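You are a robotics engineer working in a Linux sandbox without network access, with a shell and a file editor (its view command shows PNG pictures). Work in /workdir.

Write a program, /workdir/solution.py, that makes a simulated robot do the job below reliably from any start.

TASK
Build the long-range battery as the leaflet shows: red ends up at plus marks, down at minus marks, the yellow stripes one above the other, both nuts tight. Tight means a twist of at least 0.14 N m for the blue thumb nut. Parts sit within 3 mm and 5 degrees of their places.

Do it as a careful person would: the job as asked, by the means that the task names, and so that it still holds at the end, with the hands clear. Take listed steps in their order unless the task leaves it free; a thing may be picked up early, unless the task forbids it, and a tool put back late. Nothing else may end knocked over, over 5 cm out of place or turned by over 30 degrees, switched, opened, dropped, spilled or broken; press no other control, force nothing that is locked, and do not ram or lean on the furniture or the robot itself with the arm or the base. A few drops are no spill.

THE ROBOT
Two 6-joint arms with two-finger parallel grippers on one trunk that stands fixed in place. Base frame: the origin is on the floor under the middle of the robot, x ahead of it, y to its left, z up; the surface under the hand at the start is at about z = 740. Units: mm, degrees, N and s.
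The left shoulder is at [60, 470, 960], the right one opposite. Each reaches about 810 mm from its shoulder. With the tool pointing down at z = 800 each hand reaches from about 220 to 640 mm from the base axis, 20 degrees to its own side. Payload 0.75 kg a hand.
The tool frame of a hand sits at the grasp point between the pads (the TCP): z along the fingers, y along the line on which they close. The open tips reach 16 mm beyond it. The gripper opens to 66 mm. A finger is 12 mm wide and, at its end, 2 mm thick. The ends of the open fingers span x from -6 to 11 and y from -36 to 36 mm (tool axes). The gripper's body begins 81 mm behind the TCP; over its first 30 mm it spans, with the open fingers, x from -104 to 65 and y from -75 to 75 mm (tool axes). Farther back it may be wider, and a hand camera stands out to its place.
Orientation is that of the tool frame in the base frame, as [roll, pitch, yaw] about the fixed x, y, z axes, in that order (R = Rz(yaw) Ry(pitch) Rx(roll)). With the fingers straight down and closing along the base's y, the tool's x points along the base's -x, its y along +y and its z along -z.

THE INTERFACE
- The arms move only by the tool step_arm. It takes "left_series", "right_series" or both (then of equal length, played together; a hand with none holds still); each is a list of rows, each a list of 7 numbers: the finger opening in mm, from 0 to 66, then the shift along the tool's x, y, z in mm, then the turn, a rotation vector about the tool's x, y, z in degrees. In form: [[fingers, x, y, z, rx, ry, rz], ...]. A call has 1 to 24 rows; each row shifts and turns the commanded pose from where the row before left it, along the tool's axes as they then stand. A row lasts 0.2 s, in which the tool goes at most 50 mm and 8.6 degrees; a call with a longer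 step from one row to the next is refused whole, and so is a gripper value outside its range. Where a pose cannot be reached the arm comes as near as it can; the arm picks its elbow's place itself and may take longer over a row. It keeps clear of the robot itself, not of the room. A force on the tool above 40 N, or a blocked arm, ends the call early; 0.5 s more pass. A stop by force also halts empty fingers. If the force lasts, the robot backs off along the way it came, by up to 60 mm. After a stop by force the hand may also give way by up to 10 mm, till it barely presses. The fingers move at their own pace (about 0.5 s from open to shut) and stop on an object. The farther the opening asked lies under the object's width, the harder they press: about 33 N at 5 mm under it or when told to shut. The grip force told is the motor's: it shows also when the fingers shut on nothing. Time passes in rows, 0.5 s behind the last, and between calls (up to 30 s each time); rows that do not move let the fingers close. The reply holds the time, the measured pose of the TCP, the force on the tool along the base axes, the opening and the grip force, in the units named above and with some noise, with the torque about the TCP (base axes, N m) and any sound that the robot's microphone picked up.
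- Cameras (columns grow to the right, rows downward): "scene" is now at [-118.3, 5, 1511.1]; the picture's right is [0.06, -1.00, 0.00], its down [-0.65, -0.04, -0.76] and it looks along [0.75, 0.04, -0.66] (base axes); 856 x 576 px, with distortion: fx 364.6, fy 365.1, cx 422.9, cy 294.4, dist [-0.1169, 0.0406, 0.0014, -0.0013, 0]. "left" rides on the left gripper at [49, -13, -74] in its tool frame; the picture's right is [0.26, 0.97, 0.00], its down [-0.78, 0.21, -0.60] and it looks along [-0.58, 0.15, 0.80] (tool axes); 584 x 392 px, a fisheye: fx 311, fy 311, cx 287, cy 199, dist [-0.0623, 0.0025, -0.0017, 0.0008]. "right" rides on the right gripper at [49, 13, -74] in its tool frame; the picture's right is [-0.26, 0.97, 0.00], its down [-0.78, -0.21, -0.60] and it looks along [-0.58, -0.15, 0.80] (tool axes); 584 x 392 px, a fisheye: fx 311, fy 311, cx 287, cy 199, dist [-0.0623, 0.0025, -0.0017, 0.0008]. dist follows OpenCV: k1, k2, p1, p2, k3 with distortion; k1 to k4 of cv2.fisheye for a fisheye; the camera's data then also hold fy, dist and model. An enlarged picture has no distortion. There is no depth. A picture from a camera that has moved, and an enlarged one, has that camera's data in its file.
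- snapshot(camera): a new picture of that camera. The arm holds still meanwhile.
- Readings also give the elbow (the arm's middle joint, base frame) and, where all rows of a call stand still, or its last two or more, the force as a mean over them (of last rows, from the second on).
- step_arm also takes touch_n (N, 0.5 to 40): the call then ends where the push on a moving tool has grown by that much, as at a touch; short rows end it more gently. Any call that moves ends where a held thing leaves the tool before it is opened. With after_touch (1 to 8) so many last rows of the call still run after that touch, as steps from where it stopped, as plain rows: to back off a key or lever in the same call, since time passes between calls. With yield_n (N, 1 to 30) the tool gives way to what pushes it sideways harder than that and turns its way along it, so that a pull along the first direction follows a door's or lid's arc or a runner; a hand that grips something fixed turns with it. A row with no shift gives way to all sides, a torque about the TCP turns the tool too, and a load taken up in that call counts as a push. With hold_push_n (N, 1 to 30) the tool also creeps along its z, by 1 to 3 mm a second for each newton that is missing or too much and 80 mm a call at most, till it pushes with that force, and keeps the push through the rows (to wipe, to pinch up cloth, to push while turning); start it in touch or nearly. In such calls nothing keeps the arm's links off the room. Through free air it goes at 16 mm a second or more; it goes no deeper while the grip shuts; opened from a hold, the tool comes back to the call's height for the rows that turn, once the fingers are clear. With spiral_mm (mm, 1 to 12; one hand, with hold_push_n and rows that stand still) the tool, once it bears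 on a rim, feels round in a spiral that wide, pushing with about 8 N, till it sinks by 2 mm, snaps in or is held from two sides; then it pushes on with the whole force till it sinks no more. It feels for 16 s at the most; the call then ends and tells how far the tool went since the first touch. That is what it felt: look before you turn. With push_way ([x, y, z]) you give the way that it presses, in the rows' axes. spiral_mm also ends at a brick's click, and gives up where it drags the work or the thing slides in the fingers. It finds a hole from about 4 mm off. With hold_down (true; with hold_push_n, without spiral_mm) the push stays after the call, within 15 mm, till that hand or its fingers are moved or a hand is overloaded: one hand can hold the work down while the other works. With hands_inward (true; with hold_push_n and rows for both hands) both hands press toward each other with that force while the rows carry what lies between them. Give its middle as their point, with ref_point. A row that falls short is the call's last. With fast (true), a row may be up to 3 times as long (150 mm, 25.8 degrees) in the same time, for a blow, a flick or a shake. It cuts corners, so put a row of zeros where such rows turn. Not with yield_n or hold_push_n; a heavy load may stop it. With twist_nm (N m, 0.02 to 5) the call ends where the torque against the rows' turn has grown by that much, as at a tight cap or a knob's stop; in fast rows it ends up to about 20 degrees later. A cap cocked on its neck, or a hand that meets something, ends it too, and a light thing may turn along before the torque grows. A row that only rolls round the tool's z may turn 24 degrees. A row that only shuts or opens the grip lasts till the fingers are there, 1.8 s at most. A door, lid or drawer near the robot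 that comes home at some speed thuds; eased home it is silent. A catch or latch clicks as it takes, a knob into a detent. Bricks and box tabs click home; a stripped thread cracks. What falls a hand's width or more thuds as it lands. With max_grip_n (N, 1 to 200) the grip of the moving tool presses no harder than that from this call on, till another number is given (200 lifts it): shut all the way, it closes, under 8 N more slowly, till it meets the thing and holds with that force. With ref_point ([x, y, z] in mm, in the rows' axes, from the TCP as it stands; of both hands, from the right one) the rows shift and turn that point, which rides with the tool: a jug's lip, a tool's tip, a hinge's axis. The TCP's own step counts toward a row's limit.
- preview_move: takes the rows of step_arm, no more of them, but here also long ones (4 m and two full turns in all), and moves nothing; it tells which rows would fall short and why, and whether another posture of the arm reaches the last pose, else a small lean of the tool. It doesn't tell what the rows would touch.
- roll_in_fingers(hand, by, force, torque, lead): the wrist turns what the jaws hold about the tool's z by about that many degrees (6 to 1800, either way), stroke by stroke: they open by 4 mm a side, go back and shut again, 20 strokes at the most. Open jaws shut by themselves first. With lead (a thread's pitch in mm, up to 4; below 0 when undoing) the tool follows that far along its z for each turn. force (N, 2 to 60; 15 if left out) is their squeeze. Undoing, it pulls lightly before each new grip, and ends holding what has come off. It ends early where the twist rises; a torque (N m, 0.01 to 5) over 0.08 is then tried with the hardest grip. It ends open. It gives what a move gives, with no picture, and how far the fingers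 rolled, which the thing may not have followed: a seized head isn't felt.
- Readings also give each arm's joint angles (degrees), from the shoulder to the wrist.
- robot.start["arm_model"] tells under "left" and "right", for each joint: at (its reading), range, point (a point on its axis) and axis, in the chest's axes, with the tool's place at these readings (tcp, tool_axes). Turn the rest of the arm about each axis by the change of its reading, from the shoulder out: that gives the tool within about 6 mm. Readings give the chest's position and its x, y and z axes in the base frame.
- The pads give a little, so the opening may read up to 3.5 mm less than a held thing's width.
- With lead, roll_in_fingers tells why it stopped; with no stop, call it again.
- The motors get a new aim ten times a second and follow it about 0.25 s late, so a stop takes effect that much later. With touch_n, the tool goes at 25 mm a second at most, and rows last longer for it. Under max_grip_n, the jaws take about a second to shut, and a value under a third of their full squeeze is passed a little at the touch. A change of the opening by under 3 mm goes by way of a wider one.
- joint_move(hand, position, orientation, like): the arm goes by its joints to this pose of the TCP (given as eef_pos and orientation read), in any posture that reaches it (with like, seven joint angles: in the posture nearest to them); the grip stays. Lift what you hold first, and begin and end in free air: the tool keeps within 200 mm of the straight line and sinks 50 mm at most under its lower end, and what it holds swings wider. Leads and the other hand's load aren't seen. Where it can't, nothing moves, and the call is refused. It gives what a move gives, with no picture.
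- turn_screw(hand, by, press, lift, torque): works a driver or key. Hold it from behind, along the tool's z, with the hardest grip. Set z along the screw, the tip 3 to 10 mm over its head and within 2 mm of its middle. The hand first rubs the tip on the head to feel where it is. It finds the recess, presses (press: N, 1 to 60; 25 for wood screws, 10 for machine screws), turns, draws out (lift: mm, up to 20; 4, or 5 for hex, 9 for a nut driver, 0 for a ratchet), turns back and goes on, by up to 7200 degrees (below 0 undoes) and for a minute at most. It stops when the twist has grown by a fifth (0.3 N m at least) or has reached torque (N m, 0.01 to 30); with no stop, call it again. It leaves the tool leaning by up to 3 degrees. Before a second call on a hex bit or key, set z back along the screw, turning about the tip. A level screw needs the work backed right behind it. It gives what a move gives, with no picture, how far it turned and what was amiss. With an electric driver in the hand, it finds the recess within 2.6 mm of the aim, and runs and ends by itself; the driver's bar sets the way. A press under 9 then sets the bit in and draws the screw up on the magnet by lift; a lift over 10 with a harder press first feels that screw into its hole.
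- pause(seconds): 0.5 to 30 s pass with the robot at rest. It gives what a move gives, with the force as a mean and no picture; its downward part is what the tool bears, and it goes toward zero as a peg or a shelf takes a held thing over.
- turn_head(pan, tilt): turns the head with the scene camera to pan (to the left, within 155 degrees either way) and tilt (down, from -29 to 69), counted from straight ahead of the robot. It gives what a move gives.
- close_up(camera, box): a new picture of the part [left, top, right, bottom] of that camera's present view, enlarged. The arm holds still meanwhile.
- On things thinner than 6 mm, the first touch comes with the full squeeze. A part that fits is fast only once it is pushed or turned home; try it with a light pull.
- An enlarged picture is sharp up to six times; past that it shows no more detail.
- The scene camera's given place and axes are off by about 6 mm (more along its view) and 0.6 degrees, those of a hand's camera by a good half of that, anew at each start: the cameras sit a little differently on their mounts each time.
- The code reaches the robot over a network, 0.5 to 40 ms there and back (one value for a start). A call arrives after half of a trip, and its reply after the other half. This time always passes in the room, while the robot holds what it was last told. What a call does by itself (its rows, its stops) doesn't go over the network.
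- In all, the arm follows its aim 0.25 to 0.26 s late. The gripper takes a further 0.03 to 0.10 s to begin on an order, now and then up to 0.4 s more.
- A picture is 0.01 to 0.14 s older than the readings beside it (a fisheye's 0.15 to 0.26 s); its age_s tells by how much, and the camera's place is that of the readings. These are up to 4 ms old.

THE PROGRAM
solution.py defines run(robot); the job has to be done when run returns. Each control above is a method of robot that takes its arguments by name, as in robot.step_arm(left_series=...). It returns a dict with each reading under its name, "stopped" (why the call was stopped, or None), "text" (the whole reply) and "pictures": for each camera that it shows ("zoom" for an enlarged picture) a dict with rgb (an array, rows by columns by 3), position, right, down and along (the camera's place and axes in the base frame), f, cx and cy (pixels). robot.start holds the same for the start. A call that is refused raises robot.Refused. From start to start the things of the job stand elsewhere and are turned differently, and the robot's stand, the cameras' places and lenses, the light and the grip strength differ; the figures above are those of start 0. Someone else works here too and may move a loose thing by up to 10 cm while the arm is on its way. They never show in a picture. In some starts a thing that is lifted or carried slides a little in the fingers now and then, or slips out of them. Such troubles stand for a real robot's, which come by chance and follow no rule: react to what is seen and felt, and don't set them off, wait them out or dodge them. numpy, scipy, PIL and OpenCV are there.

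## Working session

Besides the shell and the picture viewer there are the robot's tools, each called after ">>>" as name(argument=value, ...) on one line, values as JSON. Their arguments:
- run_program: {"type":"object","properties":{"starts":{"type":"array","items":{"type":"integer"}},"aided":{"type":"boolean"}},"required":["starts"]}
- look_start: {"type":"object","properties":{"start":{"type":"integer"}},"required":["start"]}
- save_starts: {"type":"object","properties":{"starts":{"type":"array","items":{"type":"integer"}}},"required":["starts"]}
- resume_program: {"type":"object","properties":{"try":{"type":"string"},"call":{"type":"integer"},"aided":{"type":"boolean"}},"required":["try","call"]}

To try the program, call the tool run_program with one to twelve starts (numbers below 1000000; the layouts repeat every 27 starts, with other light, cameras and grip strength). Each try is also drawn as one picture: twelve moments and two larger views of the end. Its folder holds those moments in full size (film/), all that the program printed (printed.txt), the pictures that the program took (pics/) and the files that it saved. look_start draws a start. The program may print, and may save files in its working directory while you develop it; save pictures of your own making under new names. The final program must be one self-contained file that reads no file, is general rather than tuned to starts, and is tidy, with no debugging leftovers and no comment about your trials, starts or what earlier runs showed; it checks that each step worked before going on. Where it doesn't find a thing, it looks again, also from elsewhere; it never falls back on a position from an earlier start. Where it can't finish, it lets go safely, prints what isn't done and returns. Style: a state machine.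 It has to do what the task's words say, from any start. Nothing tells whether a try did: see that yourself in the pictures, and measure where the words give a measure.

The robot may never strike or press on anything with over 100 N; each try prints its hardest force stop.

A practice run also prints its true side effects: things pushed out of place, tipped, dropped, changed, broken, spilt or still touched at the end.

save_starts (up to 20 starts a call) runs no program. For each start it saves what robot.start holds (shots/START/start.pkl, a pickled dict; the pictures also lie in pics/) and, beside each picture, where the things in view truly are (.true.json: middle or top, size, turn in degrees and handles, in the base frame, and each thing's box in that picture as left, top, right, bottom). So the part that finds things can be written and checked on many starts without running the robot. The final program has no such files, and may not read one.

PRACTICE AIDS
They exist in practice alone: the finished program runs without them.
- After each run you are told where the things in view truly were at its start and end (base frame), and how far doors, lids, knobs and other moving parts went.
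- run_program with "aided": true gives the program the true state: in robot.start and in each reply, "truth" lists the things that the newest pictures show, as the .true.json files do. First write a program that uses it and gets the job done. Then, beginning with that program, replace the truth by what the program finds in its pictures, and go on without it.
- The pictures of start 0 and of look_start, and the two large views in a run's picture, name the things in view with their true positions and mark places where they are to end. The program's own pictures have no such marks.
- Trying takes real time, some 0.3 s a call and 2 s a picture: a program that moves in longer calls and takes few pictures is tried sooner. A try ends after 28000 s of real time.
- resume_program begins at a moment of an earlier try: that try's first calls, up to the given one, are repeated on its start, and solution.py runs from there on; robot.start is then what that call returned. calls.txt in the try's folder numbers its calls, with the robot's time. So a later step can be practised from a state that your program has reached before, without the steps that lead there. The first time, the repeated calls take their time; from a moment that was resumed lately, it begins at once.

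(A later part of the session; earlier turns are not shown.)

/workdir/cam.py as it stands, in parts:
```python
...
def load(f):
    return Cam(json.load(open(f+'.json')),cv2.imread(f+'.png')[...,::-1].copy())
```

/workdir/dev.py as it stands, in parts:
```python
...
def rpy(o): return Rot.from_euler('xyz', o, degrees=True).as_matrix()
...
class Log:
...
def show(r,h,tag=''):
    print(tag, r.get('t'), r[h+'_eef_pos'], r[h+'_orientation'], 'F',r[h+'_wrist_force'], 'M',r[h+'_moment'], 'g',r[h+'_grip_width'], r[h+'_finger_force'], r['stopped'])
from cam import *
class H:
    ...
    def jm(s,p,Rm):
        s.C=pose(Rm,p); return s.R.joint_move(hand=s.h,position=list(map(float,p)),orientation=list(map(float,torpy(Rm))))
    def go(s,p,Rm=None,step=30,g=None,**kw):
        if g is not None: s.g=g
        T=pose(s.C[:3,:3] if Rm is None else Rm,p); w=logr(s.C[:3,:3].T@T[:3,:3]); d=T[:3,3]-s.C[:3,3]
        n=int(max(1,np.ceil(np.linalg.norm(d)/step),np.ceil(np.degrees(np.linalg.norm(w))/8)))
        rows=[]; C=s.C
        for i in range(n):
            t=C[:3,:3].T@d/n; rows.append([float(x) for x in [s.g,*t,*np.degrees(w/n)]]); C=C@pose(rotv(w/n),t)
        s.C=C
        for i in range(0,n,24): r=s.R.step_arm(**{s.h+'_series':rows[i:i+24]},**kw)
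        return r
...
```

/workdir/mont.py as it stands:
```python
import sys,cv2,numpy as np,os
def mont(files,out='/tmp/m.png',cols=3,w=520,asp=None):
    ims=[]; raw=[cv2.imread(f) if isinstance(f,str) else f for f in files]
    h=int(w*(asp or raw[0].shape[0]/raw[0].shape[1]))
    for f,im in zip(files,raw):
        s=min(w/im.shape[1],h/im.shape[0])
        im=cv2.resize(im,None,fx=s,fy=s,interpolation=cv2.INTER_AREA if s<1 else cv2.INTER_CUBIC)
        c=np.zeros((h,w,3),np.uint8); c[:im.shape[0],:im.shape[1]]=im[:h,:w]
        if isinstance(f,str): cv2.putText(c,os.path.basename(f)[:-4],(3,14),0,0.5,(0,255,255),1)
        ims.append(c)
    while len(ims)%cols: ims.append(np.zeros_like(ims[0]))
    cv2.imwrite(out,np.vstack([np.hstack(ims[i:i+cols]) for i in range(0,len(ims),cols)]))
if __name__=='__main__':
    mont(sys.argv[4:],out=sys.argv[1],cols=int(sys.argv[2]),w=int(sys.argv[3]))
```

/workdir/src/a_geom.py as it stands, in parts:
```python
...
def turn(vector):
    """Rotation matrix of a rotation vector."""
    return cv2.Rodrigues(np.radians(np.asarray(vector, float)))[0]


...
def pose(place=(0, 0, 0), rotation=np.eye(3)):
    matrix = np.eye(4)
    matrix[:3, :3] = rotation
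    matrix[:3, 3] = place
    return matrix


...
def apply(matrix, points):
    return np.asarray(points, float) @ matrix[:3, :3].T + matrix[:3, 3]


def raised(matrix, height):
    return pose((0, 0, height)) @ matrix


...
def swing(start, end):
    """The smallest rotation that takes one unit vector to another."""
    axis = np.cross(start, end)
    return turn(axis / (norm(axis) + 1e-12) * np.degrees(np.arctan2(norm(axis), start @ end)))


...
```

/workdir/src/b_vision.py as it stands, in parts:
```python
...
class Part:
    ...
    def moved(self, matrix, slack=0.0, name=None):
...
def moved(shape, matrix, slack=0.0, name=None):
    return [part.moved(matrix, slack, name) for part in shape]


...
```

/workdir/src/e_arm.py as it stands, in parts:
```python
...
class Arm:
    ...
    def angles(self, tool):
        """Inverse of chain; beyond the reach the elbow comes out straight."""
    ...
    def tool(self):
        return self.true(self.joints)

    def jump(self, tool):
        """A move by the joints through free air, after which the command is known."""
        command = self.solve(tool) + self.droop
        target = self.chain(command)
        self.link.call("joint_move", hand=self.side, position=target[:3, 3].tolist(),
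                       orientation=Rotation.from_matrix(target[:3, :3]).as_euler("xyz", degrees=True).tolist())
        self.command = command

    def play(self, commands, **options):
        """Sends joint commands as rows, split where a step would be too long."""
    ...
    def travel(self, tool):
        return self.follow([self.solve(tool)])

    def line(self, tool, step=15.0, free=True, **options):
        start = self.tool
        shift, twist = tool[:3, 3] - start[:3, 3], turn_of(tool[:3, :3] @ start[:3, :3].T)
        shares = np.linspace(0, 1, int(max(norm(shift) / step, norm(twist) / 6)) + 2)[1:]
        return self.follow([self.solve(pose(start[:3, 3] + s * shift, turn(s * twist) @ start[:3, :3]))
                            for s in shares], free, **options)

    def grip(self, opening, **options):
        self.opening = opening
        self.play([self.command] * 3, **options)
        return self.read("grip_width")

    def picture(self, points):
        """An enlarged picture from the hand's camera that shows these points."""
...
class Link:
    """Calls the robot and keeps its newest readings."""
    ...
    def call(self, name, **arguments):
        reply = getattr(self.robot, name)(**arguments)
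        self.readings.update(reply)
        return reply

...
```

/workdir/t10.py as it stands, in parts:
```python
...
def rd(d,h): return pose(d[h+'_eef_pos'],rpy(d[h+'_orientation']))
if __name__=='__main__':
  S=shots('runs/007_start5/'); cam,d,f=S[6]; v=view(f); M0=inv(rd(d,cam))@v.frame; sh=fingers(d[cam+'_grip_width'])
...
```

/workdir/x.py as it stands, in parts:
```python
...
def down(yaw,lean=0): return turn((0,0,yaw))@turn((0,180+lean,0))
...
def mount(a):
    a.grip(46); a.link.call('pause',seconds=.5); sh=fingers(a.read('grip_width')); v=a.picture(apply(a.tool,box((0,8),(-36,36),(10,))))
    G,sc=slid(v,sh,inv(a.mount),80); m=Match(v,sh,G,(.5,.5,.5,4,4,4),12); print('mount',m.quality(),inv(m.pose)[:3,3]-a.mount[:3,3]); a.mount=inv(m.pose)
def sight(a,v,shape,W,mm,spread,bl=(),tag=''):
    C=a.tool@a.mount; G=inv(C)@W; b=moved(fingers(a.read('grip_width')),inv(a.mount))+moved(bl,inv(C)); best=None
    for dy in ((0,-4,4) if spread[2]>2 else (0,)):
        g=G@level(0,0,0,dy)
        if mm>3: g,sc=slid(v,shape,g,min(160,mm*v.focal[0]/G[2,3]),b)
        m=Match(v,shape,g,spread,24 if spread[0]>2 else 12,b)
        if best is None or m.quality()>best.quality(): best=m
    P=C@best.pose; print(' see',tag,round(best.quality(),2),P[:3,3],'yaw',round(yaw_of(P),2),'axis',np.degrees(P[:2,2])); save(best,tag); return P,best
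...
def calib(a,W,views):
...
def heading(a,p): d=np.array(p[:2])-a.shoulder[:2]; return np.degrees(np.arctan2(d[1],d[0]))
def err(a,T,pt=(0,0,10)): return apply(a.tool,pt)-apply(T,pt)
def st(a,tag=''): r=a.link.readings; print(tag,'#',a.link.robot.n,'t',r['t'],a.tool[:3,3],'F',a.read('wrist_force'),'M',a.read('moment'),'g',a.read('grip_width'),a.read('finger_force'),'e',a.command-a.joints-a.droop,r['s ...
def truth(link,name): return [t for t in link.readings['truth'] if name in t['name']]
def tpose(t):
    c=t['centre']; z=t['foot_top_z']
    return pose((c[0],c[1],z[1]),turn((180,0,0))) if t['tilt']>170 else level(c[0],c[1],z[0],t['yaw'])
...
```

```bash
cd /workdir && head -60 runs/008_start5/printed.txt; ls runs/008_start5; python3 mont.py /tmp/m.png 5 360 runs/008_start5/o{01,04,05,08,09,10,11,13,18,19}*.png
```

```text
[502.  45. 740.] 1.0
[435. -93. 815.] -1.0
[369. 440. 740.] 1.0
[435.  -9. 815.] -1.0
[587. -51. 740.] 1.0
[616. 123. 815.] -1.0
mount 0.9139784946236559 [ 3.47  0.27 -3.17]
 see cal 0.83 [402.33 121.06 738.17] yaw 4.46 axis [-1.68 -3.53]
cal [ 0.89 -0.44  0.48 -3.81 -1.53 -1.78 -1.82  3.81 -0.39 -0.11  0.01  0.3  -1.01 -0.21] 2.5
 see cal 0.94 [395.6  112.57 739.44] yaw 8.75 axis [0.12 0.03]
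cal [ 0.89 -0.4   0.3  -3.65 -1.3  -1.75 -1.98  3.72 -1.31 -0.24  0.07  0.34 -1.   -0.29] 2.8
 see cal 0.93 [395.28 111.59 739.63] yaw 8.5 axis [-0. -0.]
cal [ 0.91 -0.04 -0.02 -3.79 -1.37 -1.81 -2.56  4.64  0.24 -0.15 -0.01  0.45 -1.25 -0.21] 3.9
 see cell 0.94 [370.69 440.69 741.66] yaw 26.0 axis [ 0.1  -0.25]
at # 15 t 24.1 [374.73 440.09 810.02] F [0.9, -1.0, 2.2] M [0.01, 0.12, -0.01] g 40.0 0.0 e [-0.    0.67  0.62 -0.09 -0.21  0.15] 
[ 1.04 -0.32 -0.64]
shut # 16 t 25.5 [374.3  439.12 809.56] F [2.5, -0.6, 4.0] M [-0.09, 0.12, 0.01] g 20.0 32.4 e [ 0.    0.64  0.53  0.34 -0.09 -0.36] 
up # 17 t 27.9 [373.55 437.74 922.42] F [0.2, 0.5, -3.6] M [0.01, -0.11, -0.06] g 20.0 32.5 e [ 0.06 -0.62 -0.52  0.37  0.07 -0.21] 
 see held 0.75 [370.6  437.99 854.22] yaw 26.05 axis [-0.13 -0.17]
held [[-0.   -0.    1.  ]
 [-0.2  -0.8  -0.58]]
[ 0.41  1.65 -2.51]
 see held 0.79 [400.16  90.94 815.02] yaw 40.52 axis [0.09 0.48]
 see holder 0.87 [396.02 112.65 739.7 ] yaw 8.76 axis [ 0.12 -0.07]
[1.69 0.92 1.29]
 see held 0.83 [401.23  91.81 766.58] yaw 40.64 axis [0.02 0.25]
 see holder 0.87 [396.06 112.75 739.67] yaw 8.76 axis [ 0.11 -0.1 ]
  settle [1.91 0.56 0.26]
  settle [ 0.11  2.69 -2.37]
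  settle [ 1.02  1.27 -0.34]
  settle [ 0.36  1.68 -0.24]
  settle [0.94 1.43 0.2 ]
z17 # 34 t 47.4 [402.06  91.68 827.7 ] F [-0.9, 2.7, -0.1] M [-0.05, -0.09, 0.03] g 20.0 31.8 e [-0.29  0.72  0.55  0.15 -0.36  0.01] 
[ -1.12 -21.69  16.73]
z11 # 35 t 48.5 [402.51  91.81 822.  ] F [-1.9, 1.9, 1.3] M [-0.02, 0.01, -0.07] g 20.0 31.9 e [-0.03  0.7   0.64  0.25 -0.44 -0.28] 
[ -0.62 -21.63  11.03]
z5 # 36 t 49.9 [402.97  91.34 816.3 ] F [0.3, 0.0, 2.8] M [0.01, 0.06, -0.03] g 20.0 32.3 e [-0.02  0.6   0.9   0.24 -0.59 -0.23] 
[ -0.22 -22.17   5.34]
z1 # 37 t 51.0 [403.06  91.25 816.19] F [0.0, -0.6, 9.2] M [0.23, 0.28, -0.02] g 20.0 32.1 e [ 0.01  0.96  1.03  0.15 -1.04 -0.06] 
[ -0.03 -22.27   5.22]
 see held 0.62 [399.35  90.65 744.86] yaw 40.5 axis [ 0.19 -0.03]
 see holder 0.87 [395.94 112.7  739.6 ] yaw 8.66 axis [ 0.14 -0.12]
[{'name': 'cell holder', 'centre': [396.0, 113.0, 784.0], 'size': [122.0, 76.0, 87.0], 'yaw': 9.0, 'tilt': 0, 'foot_top_z': [740.0, 827.0]}] [{'name': 'teal cell', 'centre': [502.0, 45.0, 775.0], 'size': [21.0, 21.0, 70.0], 'yaw': 144.0, 'tilt': 0, 'foot_top_z': [740.0, 810.0]}, {'name': 'teal cell', 'centre': [435.0, -93.0, 780.0], 'size': [21.0, 21.0, 70.0], 'yaw': -90.0, 'tilt': 180, 'foot_top_z': [745.0, 815.0]}, {'name': 'teal cell', 'centre': [400.0, 91.0, 779.0], 'size': [21.0, 21.0, 70.0], 'yaw': 42.0, 'tilt': 0, 'foot_top_z': [744.0, 814.0]}, {'name': 'teal cell', 'centre': [435.0, -9.0, 780.0], 'size': [21.0, 21.0, 70.0], 'yaw': -90.0, 'tilt': 180, 'foot_top_z': [745.0, 815.0]}, {'name': 'teal cell', 'centre': [587.0, -51.0, 775.0], 'size': [21.0, 21.0, 70.0], 'yaw': 170.0, 'tilt': 0, 'foot_top_z': [740.0, 810.0]}, {'name': 'teal cell', 'centre': [616.0, 123.0, 780.0], 'size': [21.0, 21.0, 70.0], 'yaw': -87.0, 'tilt': 180, 'foot_top_z':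 [745.0, 815.0]}]
 see cell 0.92 [501.54  43.7  740.81] yaw 144.0 axis [0.03 0.04]
at # 45 t 61.6 [501.07  46.09 809.77] F [2.1, -1.7, 1.8] M [0.1, 0.08, 0.0] g 40.0 0.0 e [-0.44  0.85  0.34  0.14 -0.14  0.  ] 
[-0.54  2.48 -0.59]
shut # 46 t 63.0 [500.81  45.71 809.51] F [2.3, -1.8, 4.0] M [0.15, 0.02, 0.04] g 20.0 31.8 e [-0.43  0.87  0.21  0.31  0.07 -0.19] 
up # 47 t 65.3 [500.41  44.41 922.59] F [-1.8, 1.9, -3.3] M [-0.07, -0.04, -0.04] g 20.0 32.3 e [ 0.02 -0.81 -0.26  0.33 -0.06 -0.17] 
 see held 0.63 [501.05  42.35 854.69] yaw 143.46 axis [0.86 0.63]
held [[-0.   -0.01  1.  ]
 [ 0.06  0.04  0.3 ]]
[-1.34  1.02 -2.14]
 see held 0.83 [416.14 139.11 817.11] yaw -163.15 axis [0.61 0.19]
 see holder 0.73 [395.07 113.85 737.82] yaw 8.77 axis [ 0.24 -0.38]
[ 1.17 -0.85  0.11]
 see held 0.88 [417.66 138.34 764.07] yaw -163.52 axis [-0.01 -0.16]
 see holder 0.75 [395.83 112.86 738.44] yaw 8.76 axis [ 0.21 -0.15]
  settle [ 0.2  -0.92  0.41]
  settle [-0.13  1.34 -2.34]
  settle [ 0.15 -0.54 -0.45]
calls.txt
film
film.png
log.pkl
o01_cal.png
o02_cal.png
o03_cal.png
o04_cell.png
o05_held.png
o06_held.png
o07_holder.png
o08_held.png
o09_holder.png
o10_held.png
o11_holder.png
o12_cell.png
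o13_held.png
o14_held.png
o15_holder.png
o16_held.png
o17_holder.png
o18_held.png
o19_holder.png
pics
printed.txt
solution.py
```

View /tmp/m.png

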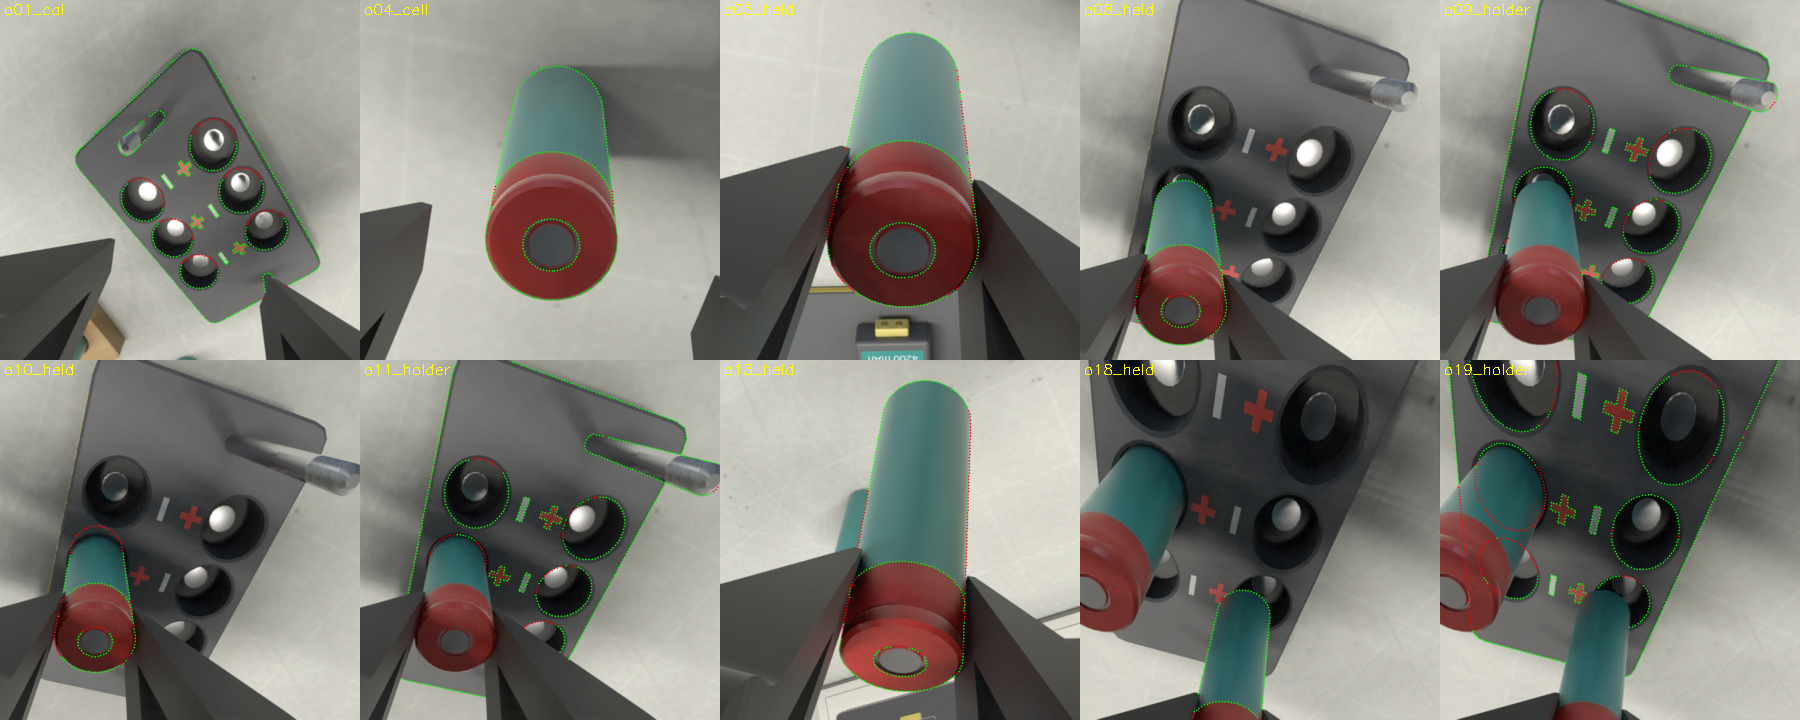

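```bash
cd /workdir && cat > ana.py <<'E'
from lib import *
from dev import rpy
def replay(run,start,side):
    class R: pass
    R.start=pickle.load(open(f'shots/{start}/start.pkl','rb')); link=Link(R); a=Arm(link,side); C=None; out=[]
    for n,name,kw,d,_ in pickle.load(open(f'runs/{run}/log.pkl','rb')):
        link.readings.update(d); path=[]
        if name=='joint_move' and kw['hand']==side: C=pose(kw['position'],rpy(kw['orientation']))
        elif name=='step_arm' and side+'_series' in kw:
            for r in kw[side+'_series']: C=C@pose(r[1:4],turn(r[4:])); path.append(a.angles(C))
        elif name!='pause': continue
        if C is not None: out.append((n,name,a.angles(C),a.joints,np.array(path),d))
    return a,out
if __name__=='__main__':
    a,out=replay(sys.argv[1],int(sys.argv[2]),sys.argv[3]); pc=pm=0
    for n,name,c,m,path,d in out:
        if int(sys.argv[4])<=n<=int(sys.argv[5]): print(n,len(path),'dc',c-pc,'dm',m-pm,'e',c-m)
        pc,pm=c,m
    print(m)
E
python3 ana.py 008_start5 5 left 21 37;python3 ana.py 008_start5 5 left 50 63
```

```text
21 4 dc [ 0.99  1.05  4.05 -0.13 -4.72  0.16] dm [ 0.69  1.02  3.03  0.03 -4.28  0.04] e [ 0.45 -0.58 -0.38 -0.26  0.21  0.12]
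23 8 dc [-0.82  3.76  3.29  0.56 -6.68 -0.36] dm [ 0.02  3.56  3.24  0.27 -6.64 -0.17] e [-0.38 -0.38 -0.33  0.03  0.17 -0.07]
25 2 dc [-0.03  0.24  0.08  0.06 -0.2  -0.06] dm [-0.01  0.28  0.04  0.01 -0.32 -0.04] e [-0.4  -0.41 -0.29  0.09  0.29 -0.09]
26 2 dc [-0.   -2.31 -1.67 -0.    1.77  0.  ] dm [-0.02 -0.35 -1.5  -0.03  2.57  0.02] e [-0.38 -2.37 -0.46  0.11 -0.51 -0.11]
27 4 dc [ 0.    2.31  2.34  0.   -2.47 -0.  ] dm [ 0.02  0.36  2.03  0.06 -2.76  0.04] e [-0.4  -0.42 -0.15  0.06 -0.22 -0.16]
28 3 dc [-0.   -2.31 -2.02 -0.    1.99  0.  ] dm [-0.04 -0.52 -1.79  0.08  2.35 -0.13] e [-0.36 -2.21 -0.38 -0.03 -0.58 -0.02]
29 4 dc [ 0.    2.11  2.17  0.   -2.24  0.15] dm [ 0.02  0.34  1.71 -0.1  -2.45  0.22] e [-0.37 -0.44  0.09  0.07 -0.38 -0.09]
30 3 dc [-0.   -2.31 -1.96 -0.    2.06 -0.15] dm [-0.03 -0.54 -1.02 -0.07  1.7  -0.  ] e [-0.35 -2.2  -0.85  0.14 -0.02 -0.24]
31 3 dc [ 0.    2.25  1.69  0.   -1.72 -0.  ] dm [-0.01  0.27  1.5   0.09 -2.04 -0.26] e [-0.33 -0.22 -0.66  0.05  0.3   0.02]
32 3 dc [-0.   -2.31 -2.29 -0.    2.29  0.15] dm [ 0.02 -0.35 -1.94 -0.08  2.43  0.2 ] e [-0.36 -2.17 -1.01  0.13  0.16 -0.02]
33 4 dc [ 0.    2.31  2.    0.   -1.99 -0.15] dm [-0.08  0.66  1.29  0.26 -1.83 -0.29] e [-0.28 -0.53 -0.29 -0.13 -0.01  0.12]
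34 4 dc [ 0.    0.69  0.19 -0.12 -0.85  0.3 ] dm [-0.19  0.77  0.12 -0.17 -0.65  0.24] e [-0.09 -0.6  -0.22 -0.07 -0.21  0.18]
35 3 dc [ 0.3   0.52  0.28  0.12 -0.8  -0.3 ] dm [ 0.04  0.54  0.18  0.02 -0.72 -0.01] e [ 0.17 -0.62 -0.13  0.03 -0.29 -0.11]
36 4 dc [ 0.    0.53  0.25  0.   -0.79 -0.  ] dm [-0.    0.63 -0.    0.02 -0.63 -0.05] e [ 0.17 -0.72  0.13  0.01 -0.44 -0.07]
37 3 dc [ 0.    0.36  0.15  0.   -0.52 -0.  ] dm [-0.03  0.    0.02  0.09 -0.07 -0.17] e [ 0.2  -0.36  0.26 -0.08 -0.89  0.1 ]
[-51.23  36.33  77.37  25.05  58.79 -67.24]
50 10 dc [ -6.51 -20.23  36.98  20.22  -4.6  -67.67] dm [ -5.93 -20.69  36.87  20.    -5.14 -67.69] e [-0.54 -1.7  -0.26  0.33 -0.15 -0.48]
51 5 dc [-0.19  4.01  2.15  1.33 -4.07 -1.98] dm [-0.15  2.61  2.36  1.15 -4.15 -2.18] e [-0.59 -0.31 -0.48  0.51 -0.07 -0.28]
53 8 dc [-0.13  4.92  3.42  3.13 -7.78 -4.49] dm [-0.21  5.22  2.71  3.06 -7.33 -4.02] e [-0.51 -0.61  0.23  0.58 -0.52 -0.75]
55 2 dc [ 0.36  0.15  0.07 -0.02 -0.27 -0.15] dm [ 0.    0.02  0.25 -0.03 -0.56  0.02] e [-0.15 -0.47  0.06  0.59 -0.24 -0.92]
56 2 dc [-0.   -2.54 -1.5  -0.74  1.84  1.06] dm [-0.05 -1.37 -0.37 -0.3   1.61  0.19] e [-0.1  -1.64 -1.07  0.15 -0.01 -0.05]
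57 4 dc [ 0.    2.81  1.5   0.74 -1.8  -1.06] dm [ 0.06  1.43  0.97  0.83 -2.05 -1.23] e [-0.17 -0.26 -0.53  0.05  0.24  0.12]
58 3 dc [-0.   -2.54 -1.91 -1.08  2.15  1.59] dm [-0.   -1.01 -1.43 -1.31  2.5   1.92] e [-0.16 -1.8  -1.01  0.29 -0.1  -0.21]
59 4 dc [ 0.    2.51  1.81  0.97 -2.11 -1.35] dm [-0.    1.29  0.37  0.62 -1.48 -0.98] e [-0.16 -0.58  0.43  0.64 -0.74 -0.58]
60 4 dc [ 0.    0.54  0.25  0.52 -1.19 -0.68] dm [-0.03  0.12  0.38  1.2  -1.34 -0.98] e [-0.13 -0.15  0.3  -0.04 -0.59 -0.28]
61 5 dc [ 0.    0.65  0.19  0.08 -0.77 -0.48] dm [ 0.03 -0.18  0.49  0.57 -0.94 -0.41] e [-0.16  0.69 -0.   -0.52 -0.42 -0.35]
62 7 dc [ 0.    0.67  0.17  0.33 -0.76 -0.48] dm [-0.02  0.06  0.04  0.48 -0.72 -0.6 ] e [-0.13  1.29  0.13 -0.67 -0.46 -0.24]
63 9 dc [ 0.    0.45  0.1   0.23 -0.5  -0.18] dm [ 0.03  0.11 -0.09  0.27 -0.48  0.  ] e [-0.16  1.64  0.31 -0.71 -0.47 -0.42]
[-51.23  36.33  77.37  25.05  58.79 -67.24]
```

```bash
cd /workdir && cat >> x.py <<'E'
def pick_cell(a,C,lean,dyaw=0,zg=61):
    h=heading(a,C[:3,3]); R=down(h+dyaw,lean); pin=np.array([3.,0,8]); zg=zg if C[2,2]>0 else zg-70
    G=lambda C: pose(C[:3,3]+[0,0,zg]-R@pin,R)
    a.opening=40; a.travel(raised(G(C),110)); a.line(raised(G(C),35)); v=a.picture(apply(C,box((-20,20),(-20,20),(0,70))))
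    C,m=sight(a,v,CELL,C,15,(.4,.4,.1,8,8,3),tag='cell'); a.line(G(C),step=6); print('grasp err',err(a,G(C)))
    a.grip(0); held=inv(a.tool)@C; a.line(raised(a.tool,110)); st(a,'up'); a.link.call('pause',seconds=.5)
    v=a.picture(apply(a.tool@held,box((-15,15),(-15,15),(0,70)))); P,m=sight(a,v,CELL,a.tool@held,6,(4,4,.1,3,3,3),tag='held'); return inv(a.tool)@P
def both(a,H,held,shape=CELL):
    v=a.picture(apply(H,box((-61,61),(-38,38),(20,))))
    P,m=sight(a,v,shape,a.tool@held,6,(4,4,.1 if shape is not LID else 2,2,2,2),tag='held'); held=inv(a.tool)@P
    H,m=sight(a,v,HOLDER,H,8,(1,1,1,4,4,4),moved(shape,P),tag='holder'); return H,held
def resync(a,up):
    a.command=a.joints+a.droop; a.line(raised(a.tool,up),free=False); t=a.tool; a.jump(raised(t,10))
E
cat > solution.py <<'E'
import sys; sys.path.insert(0,'/workdir')
from x import *
def run(robot):
    link=Link(Log(robot)); L,Q=Arm(link,'left'),Arm(link,'right')
    H=tpose(truth(link,'holder')[0]); cells=[tpose(t) for t in truth(link,'teal')]
    Q.jump(pose((300,-500,960),down(0))); L.jump(pose((330,300,960),down(-30))); a=L; mount(a)
    h=heading(a,H[:3,3]); H=calib(a,H,[(h,0),(h+40,-30),(h-50,-25)])
    ups=sorted([c for c in cells if c[2,2]>0],key=lambda c:norm(c[:2,3]-a.shoulder[:2]))
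    held=pick_cell(a,ups[0],-15); sock=(0,-22)
    for dyaw,off in [(0,(0,0)),(0,(3,0)),(0,(0,3)),(50,(-3,0)),(50,(0,-3)),(50,(0,0))]:
        print('=====',dyaw,off)
        def target(H,z,off=(0,0)):
            R=down(h+dyaw,-15); R=swing(R@held[:3,2],UP)@R
            return pose(apply(H,(sock[0]+off[0],sock[1]+off[1],z))-R@held[:3,3],R)
        a.travel(target(H,110)); a.line(target(H,35),step=8); H,held=both(a,H,held)
        a.line(target(H,24,off),step=3); print('tip',apply(inv(H)@a.tool,held[:3,3])-[*sock,0])
        r=link.call('step_arm',left_series=[[0,0,0,0,0,0,0]]*3,hold_push_n=8,spiral_mm=5,push_way=(a.tool[:3,:3].T@DOWN).tolist()); print(r['text'][:600].split('left_eef')[0], r['stopped'])
        st(a,'spiral'); print('tip',apply(inv(H)@a.tool,held[:3,3])-[*sock,0]); H,held=both(a,H,held); print('tip',apply(inv(H)@a.tool,held[:3,3])-[*sock,0])
        if dyaw==50 and off==(0,0): a.command=a.joints+a.droop; a.grip(30)
        resync(a,70)
    S=apply(H,(-49,9,45)); R=down(h,0); T=pose(S-R@[3,0,10],R); a.opening=20; a.travel(raised(T,90)); a.line(T,step=8); st(a,'stud'); a.grip(0); st(a,'shut')
    for z in (8,16,30): a.line(raised(T,z),free=False); st(a,'lift')
    link.call('snapshot',camera='scene'); print(truth(link,'holder')); link.call('snapshot',camera='left')
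    T=pose((-70,0,0))@T; a.line(raised(T,30),free=False); a.line(T,free=False,step=5); a.grip(20); a.line(raised(T,90))
E
```

```text
(no output)
```

>>> run_program(starts=[5], aided=true)

```text
start 5: the program ran to its end; ended at 178 s after 80 calls; force stops 0; side effects: none; picture: runs/009_start5/film.png
truly, at the start (base frame, mm): cell holder middle [396.0, 113.0, 784.0], turned 9.0 degrees; teal cell middle [502.0, 45.0, 775.0], turned 144.0 degrees; teal cell middle [435.0, -93.0, 780.0], turned -90.0 degrees; teal cell middle [369.0, 440.0, 775.0], turned 26.0 degrees; teal cell middle [435.0, -9.0, 780.0], turned -90.0 degrees; teal cell middle [587.0, -51.0, 775.0], turned 170.0 degrees; teal cell middle [616.0, 123.0, 780.0], turned -87.0 degrees; contact lid middle [544.0, 457.0, 751.0], turned -78.0 degrees; blue thumb nut middle [402.0, -199.0, 747.0], turned 153.0 degrees; blue thumb nut middle [514.0, -199.0, 747.0], turned 101.0 degrees; cell rack middle [435.0, -51.0, 750.0], turned -90.0 degrees
truly, at the end (base frame, mm): cell holder middle [320.0, 119.0, 784.0], turned 8.0 degrees; teal cell middle [502.0, 45.0, 775.0], turned 144.0 degrees; teal cell middle [435.0, -93.0, 780.0], turned -90.0 degrees; teal cell middle [324.0, 97.0, 779.0], turned 42.0 degrees; teal cell middle [435.0, -9.0, 780.0], turned -90.0 degrees; teal cell middle [587.0, -51.0, 775.0], turned 170.0 degrees; teal cell middle [616.0, 123.0, 780.0], turned -87.0 degrees; contact lid middle [544.0, 457.0, 751.0], turned -78.0 degrees; blue thumb nut middle [402.0, -199.0, 747.0], turned 153.0 degrees; blue thumb nut middle [514.0, -199.0, 747.0], turned 101.0 degrees; cell rack middle [435.0, -51.0, 750.0], turned -90.0 degrees; flight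 stack plate middle [403.0, -698.0, 751.0], turned -87.0 degrees; cell rack middle [613.0, 165.0, 750.0], turned -87.0 degrees; blue motor arm middle [405.0, -781.0, 760.0], turned 4.0 degrees; red motor arm middle [400.0, -853.0, 760.0], turned 2.0 degrees
 5.13]
 see held 0.66 [399.93  92.66 744.85] yaw -15.32 axis [ 0.64 -0.65]
 see holder 0.85 [395.83 114.6  739.76] yaw 8.67 axis [ 0.01 -0.21]
tip [ 0.75 -0.29  5.17]
===== 50 (-3, 0)
 see held 0.71 [398.02  91.33 772.88] yaw 34.77 axis [1.08 0.22]
 see holder 0.84 [394.59 116.53 739.7 ] yaw 8.12 axis [ 0.07 -0.07]
tip [-2.92 -0.41 23.58]
t: 103.7
 None
spiral # 48 t 103.7 [407.78  91.77 832.27] F [-6.5, 7.3, 9.6] M [-0.01, 0.16, 0.0] g 20.0 32.1 e [-1.   -1.55  0.96 -0.72  2.27 -0.14] 
tip [ 9.66 -6.34 20.33]
 see held 0.36 [407.41  93.06 760.73] yaw 34.24 axis [-0.36 -1.29]
 see holder 0.8 [395.02 116.22 739.82] yaw 8.22 axis [ 0.06 -0.09]
tip [ 8.93 -2.66 20.96]
===== 50 (0, -3)
 see held 0.39 [396.48  94.32 775.47] yaw 35.11 axis [ 0.67 -0.38]
 see holder 0.8 [394.64 116.02 739.7 ] yaw 8.16 axis [ 0.11 -0.05]
tip [-0.96 -3.69 22.9 ]
t: 129.4
 None
spiral # 56 t 129.4 [390.35  90.26 830.99] F [5.8, -4.0, 8.4] M [0.07, -0.17, 0.07] g 20.0 32.2 e [ 1.01  1.69 -2.11 -1.94  2.23  3.12] 
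tip [-7.73 -4.34 20.43]
 see held 0.78 [385.43  86.08 761.26] yaw 34.88 axis [3.58 3.29]
 see holder 0.86 [394.52 114.82 740.11] yaw 8.1 axis [ 0.15 -0.05]
tip [-13.11  -5.14  21.15]
===== 50 (0, 0)
 see held 0.78 [397.46  91.77 774.91] yaw 34.67 axis [-0.16 -0.  ]
 see holder 0.85 [394.52 114.48 739.78] yaw 8.21 axis [0.14 0.01]
tip [-0.43  0.03 22.57]
t: 156.0
 None
spiral # 64 t 156.0 [397.73  93.71 813.87] F [-5.2, 2.3, 10.2] M [0.02, 0.17, 0.01] g 20.0 31.9 e [ 0.33 -0.56 -1.45 -1.4   3.88  1.47] 
tip [0.19 0.08 4.27]
 see held 0.61 [397.45  92.34 744.63] yaw 34.01 axis [-0.11  1.11]
 see holder 0.86 [393.7  114.56 739.86] yaw 7.83 axis [ 0.12 -0.02]
tip [ 0.68 -0.52  4.79]
stud # 70 t 166.0 [345.51 113.76 795.74] F [1.1, -0.3, 2.2] M [0.09, 0.03, -0.01] g 20.0 0.0 e [ 0.1   0.76  0.59  0.07 -0.25 -0.02] 
shut # 71 t 167.3 [346.3  114.47 795.52] F [-0.2, -0.1, 6.4] M [0.06, 0.09, 0.02] g 4.1 31.8 e [ 0.01  0.74  0.56 -0.05 -0.21 -0.03] 
lift # 72 t 168.3 [345.6 114.7 800.5] F [0.2, -0.6, -4.9] M [-0.06, 0.09, -0.06] g 4.1 32.0 e [ 0.04 -1.09 -0.48 -0.12  0.24  0.07] 
lift # 73 t 169.2 [344.96 115.6  807.36] F [0.2, 0.0, -7.3] M [-0.03, 0.08, 0.05] g 4.1 32.2 e [ 0.31 -1.25 -0.46  0.05 -0.01  0.04] 
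lift # 74 t 170.4 [345.77 114.76 822.55] F [-0.8, 0.0, -5.7] M [-0.05, 0.04, 0.01] g 4.1 32.0 e [-0.04 -1.3  -0.1   0.27 -0.32 -0.29] 
[{'name': 'cell holder', 'centre': [391.0, 118.0, 810.0], 'size': [122.0, 76.0, 87.0], 'yaw': 8.0, 'tilt': 1, 'foot_top_z': [765.0, 855.0]}]
```

```bash
cd /workdir && tail -n +8 runs/009_start5/printed.txt | cut -c1-330
```

```text
 see cell 0.9 [370.66 440.39 741.12] yaw 26.0 axis [ 0.02 -0.2 ]
grasp err [ 0.47  0.28 -0.84]
up # 17 t 28.1 [371.45 439.8  922.25] F [0.3, 1.2, -4.8] M [-0.02, -0.07, -0.02] g 20.0 31.7 e [ 0.24 -0.55 -0.62 -0.14  0.22  0.17] 
 see held 0.78 [371.06 439.74 854.52] yaw 25.79 axis [-0.49  0.06]
===== 0 (0, 0)
 see held 0.85 [400.06  92.36 771.61] yaw -15.64 axis [-0.01 -0.74]
 see holder 0.86 [396.31 112.21 739.65] yaw 8.9 axis [ 0.01 -0.1 ]
tip [ 0.47  1.22 22.68]
t: 38.8
 stopped in row 3 (left hand): it sank and bears again, or is held from two sides; the commanded pose is now the measured one
spiral # 24 t 38.8 [401.59  89.02 814.79] F [-1.8, 1.0, 3.5] M [-0.05, 0.03, -0.02] g 20.0 32.4 e [ 0.29 -0.98 -0.42 -0.3   3.28  0.54] stopped in row 3 (left hand): it sank and bears again, or is held from two sides; the commanded pose is now the measured one
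tip [ 1.36 -1.51  5.52]
 see held 0.59 [400.69  90.24 744.66] yaw -15.16 axis [ 0.39 -0.63]
 see holder 0.86 [396.44 112.12 739.88] yaw 9.17 axis [-0.04 -0.23]
tip [ 0.72 -0.26  4.87]
===== 0 (3, 0)
 see held 0.86 [398.74  91.48 772.75] yaw -15.56 axis [ 0.45 -0.34]
 see holder 0.85 [395.57 113.66 739.86] yaw 8.63 axis [ 0.07 -0.04]
tip [ 2.88  0.72 23.03]
t: 64.3
 None
spiral # 32 t 64.3 [398.55  91.98 830.05] F [-7.8, 3.8, 11.4] M [-0.13, 0.25, -0.01] g 20.0 31.6 e [ 0.49  1.08 -1.24  0.56  2.25 -0.91] 
tip [-0.24 -0.35 19.11]
 see held 0.78 [402.36  86.63 760.55] yaw -16.03 axis [-4.08  5.49]
 see holder 0.87 [395.95 113.37 739.94] yaw 8.68 axis [ 0.2  -0.11]
tip [ 2.24 -5.35 20.68]
===== 0 (0, 3)
 see held 0.84 [399.84  94.22 775.06] yaw -15.26 axis [-0.39 -0.13]
 see holder 0.86 [395.88 113.94 739.99] yaw 8.74 axis [ 0.07 -0.15]
tip [-0.96  2.79 21.89]
t: 75.8
 stopped in row 3 (left hand): it sank and bears again, or is held from two sides; the commanded pose is now the measured one
spiral # 40 t 75.8 [401.72  90.85 814.76] F [-0.8, 0.5, 2.0] M [-0.02, 0.08, -0.02] g 20.0 32.0 e [ 0.11 -1.32  0.44  0.43  2.41 -0.17] stopped in row 3 (left hand): it sank and bears again, or is held from two sides; the commanded pose is now the measured one
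tip [ 0.74 -0.84  5.13]
 see held 0.66 [399.93  92.66 744.85] yaw -15.32 axis [ 0.64 -0.65]
 see holder 0.85 [395.83 114.6  739.76] yaw 8.67 axis [ 0.01 -0.21]
tip [ 0.75 -0.29  5.17]
===== 50 (-3, 0)
 see held 0.71 [398.02  91.33 772.88] yaw 34.77 axis [1.08 0.22]
 see holder 0.84 [394.59 116.53 739.7 ] yaw 8.12 axis [ 0.07 -0.07]
tip [-2.92 -0.41 23.58]
t: 103.7
 None
spiral # 48 t 103.7 [407.78  91.77 832.27] F [-6.5, 7.3, 9.6] M [-0.01, 0.16, 0.0] g 20.0 32.1 e [-1.   -1.55  0.96 -0.72  2.27 -0.14] 
tip [ 9.66 -6.34 20.33]
 see held 0.36 [407.41  93.06 760.73] yaw 34.24 axis [-0.36 -1.29]
 see holder 0.8 [395.02 116.22 739.82] yaw 8.22 axis [ 0.06 -0.09]
tip [ 8.93 -2.66 20.96]
===== 50 (0, -3)
 see held 0.39 [396.48  94.32 775.47] yaw 35.11 axis [ 0.67 -0.38]
 see holder 0.8 [394.64 116.02 739.7 ] yaw 8.16 axis [ 0.11 -0.05]
tip [-0.96 -3.69 22.9 ]
t: 129.4
 None
spiral # 56 t 129.4 [390.35  90.26 830.99] F [5.8, -4.0, 8.4] M [0.07, -0.17, 0.07] g 20.0 32.2 e [ 1.01  1.69 -2.11 -1.94  2.23  3.12] 
tip [-7.73 -4.34 20.43]
 see held 0.78 [385.43  86.08 761.26] yaw 34.88 axis [3.58 3.29]
 see holder 0.86 [394.52 114.82 740.11] yaw 8.1 axis [ 0.15 -0.05]
tip [-13.11  -5.14  21.15]
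===== 50 (0, 0)
 see held 0.78 [397.46  91.77 774.91] yaw 34.67 axis [-0.16 -0.  ]
 see holder 0.85 [394.52 114.48 739.78] yaw 8.21 axis [0.14 0.01]
tip [-0.43  0.03 22.57]
t: 156.0
 None
spiral # 64 t 156.0 [397.73  93.71 813.87] F [-5.2, 2.3, 10.2] M [0.02, 0.17, 0.01] g 20.0 31.9 e [ 0.33 -0.56 -1.45 -1.4   3.88  1.47] 
tip [0.19 0.08 4.27]
 see held 0.61 [397.45  92.34 744.63] yaw 34.01 axis [-0.11  1.11]
 see holder 0.86 [393.7  114.56 739.86] yaw 7.83 axis [ 0.12 -0.02]
tip [ 0.68 -0.52  4.79]
stud # 70 t 166.0 [345.51 113.76 795.74] F [1.1, -0.3, 2.2] M [0.09, 0.03, -0.01] g 20.0 0.0 e [ 0.1   0.76  0.59  0.07 -0.25 -0.02] 
shut # 71 t 167.3 [346.3  114.47 795.52] F [-0.2, -0.1, 6.4] M [0.06, 0.09, 0.02] g 4.1 31.8 e [ 0.01  0.74  0.56 -0.05 -0.21 -0.03] 
lift # 72 t 168.3 [345.6 114.7 800.5] F [0.2, -0.6, -4.9] M [-0.06, 0.09, -0.06] g 4.1 32.0 e [ 0.04 -1.09 -0.48 -0.12  0.24  0.07] 
lift # 73 t 169.2 [344.96 115.6  807.36] F [0.2, 0.0, -7.3] M [-0.03, 0.08, 0.05] g 4.1 32.2 e [ 0.31 -1.25 -0.46  0.05 -0.01  0.04] 
lift # 74 t 170.4 [345.77 114.76 822.55] F [-0.8, 0.0, -5.7] M [-0.05, 0.04, 0.01] g 4.1 32.0 e [-0.04 -1.3  -0.1   0.27 -0.32 -0.29] 
[{'name': 'cell holder', 'centre': [391.0, 118.0, 810.0], 'size': [122.0, 76.0, 87.0], 'yaw': 8.0, 'tilt': 1, 'foot_top_z': [765.0, 855.0]}]
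```

```bash
cd /workdir && cat > solution.py <<'E'
import sys; sys.path.insert(0,'/workdir')
from x import *
def run(robot):
    link=Link(robot); a=Arm(link,'left'); rng=np.random.default_rng(0); out=[]
    T=pose((500,250,850),down(-25,-12)); a.jump(raised(T,60)); a.grip(20); a.line(T); a.line(raised(T,30)); a.line(T); q0=a.joints; print(a.droop)
    for j,lo,hi in ((0,.2,.9),(2,.5,1.8),(4,.25,1.4),(3,.15,1.)):
      for kind in ('step','pulse'):
        for k in range(22):
            q=a.joints; c=q+a.droop; s=-np.sign(q[j]-q0[j]) if abs(q[j]-q0[j])>.7 else rng.choice([-1,1]); A=s*rng.uniform(lo,hi)*(1.15 if kind=='pulse' else 1); d=np.eye(6)[j]*A
            a.play([c,c,c+d,c+d] if kind=='step' else [c,c,c+d,c+d*.3]); out.append((j,kind,A,a.joints-q))
    pickle.dump(out,open('out.pkl','wb'))
E
```

```text
(no output)
```

>>> run_program(starts=[5])

```text
start 5: the program ran to its end; ended at 245 s after 181 calls; force stops 0; side effects: none; picture: runs/010_start5/film.png
truly, at the start (base frame, mm): cell holder middle [396.0, 113.0, 784.0], turned 9.0 degrees; teal cell middle [502.0, 45.0, 775.0], turned 144.0 degrees; teal cell middle [435.0, -93.0, 780.0], turned -90.0 degrees; teal cell middle [369.0, 440.0, 775.0], turned 26.0 degrees; teal cell middle [435.0, -9.0, 780.0], turned -90.0 degrees; teal cell middle [587.0, -51.0, 775.0], turned 170.0 degrees; teal cell middle [616.0, 123.0, 780.0], turned -87.0 degrees; contact lid middle [544.0, 457.0, 751.0], turned -78.0 degrees; blue thumb nut middle [402.0, -199.0, 747.0], turned 153.0 degrees; blue thumb nut middle [514.0, -199.0, 747.0], turned 101.0 degrees; cell rack middle [435.0, -51.0, 750.0], turned -90.0 degrees
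truly, at the end (base frame, mm): cell holder middle [396.0, 113.0, 784.0], turned 9.0 degrees; teal cell middle [502.0, 45.0, 775.0], turned 144.0 degrees; teal cell middle [435.0, -93.0, 780.0], turned -90.0 degrees; teal cell middle [369.0, 440.0, 775.0], turned 26.0 degrees; teal cell middle [435.0, -9.0, 780.0], turned -90.0 degrees; teal cell middle [587.0, -51.0, 775.0], turned 170.0 degrees; teal cell middle [616.0, 123.0, 780.0], turned -87.0 degrees; contact lid middle [544.0, 457.0, 751.0], turned -78.0 degrees; blue thumb nut middle [402.0, -199.0, 747.0], turned 153.0 degrees; blue thumb nut middle [514.0, -199.0, 747.0], turned 101.0 degrees; cell rack middle [613.0, 165.0, 750.0], turned -87.0 degrees; cell rack middle [435.0, -51.0, 750.0], turned -90.0 degrees; leaflet middle [806.0, 23.0, 873.0], turned -86.0 degrees
[ 0.   -0.95 -0.75  0.   -0.13 -0.13]
```

```bash
cd /workdir && cat runs/010_start5/printed.txt; cat > p1.py <<'E'
import pickle,sys,numpy as np,cv2
out=pickle.load(open(sys.argv[1],'rb')); js=sorted({o[0] for o in out}); ims=[]
for j in js:
    im=np.full((420,420,3),255,np.uint8); k=100
    for g in np.arange(-2,2.1,.5): p=int(210+g*k); c=(0,0,0) if abs(g)<.01 else (220,220,220); cv2.line(im,(p,0),(p,420),c); cv2.line(im,(0,p),(420,p),c)
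    oth=[]
    for jj,kind,A,d in out:
        if jj==j: cv2.circle(im,(int(210+A*k),int(210-d[j]*k)),3,(255,0,0) if kind=='step' else (0,0,255),-1); oth.append(np.abs(d))
    cv2.putText(im,f'j{j+1}',(5,20),0,.7,(0,0,0)); ims.append(im); print(j,np.percentile(oth,90,axis=0).round(2),np.max(oth,axis=0).round(2))
cv2.imwrite('/tmp/m.png',np.hstack(ims))
E
python3 p1.py runs/010_start5/out.pkl
```

```text
[ 0.   -0.95 -0.75  0.   -0.13 -0.13]
0 [0.45 0.05 0.11 0.12 0.13 0.28] [0.58 0.07 0.14 0.18 0.44 0.37]
2 [0.04 0.06 1.16 0.24 0.27 0.13] [0.05 0.08 1.53 0.29 0.39 0.14]
3 [0.04 0.05 0.1  0.66 0.32 0.23] [0.07 0.1  0.15 0.9  0.45 0.49]
4 [0.04 0.05 0.11 0.22 0.97 0.14] [0.05 0.09 0.15 0.28 1.1  0.18]
```

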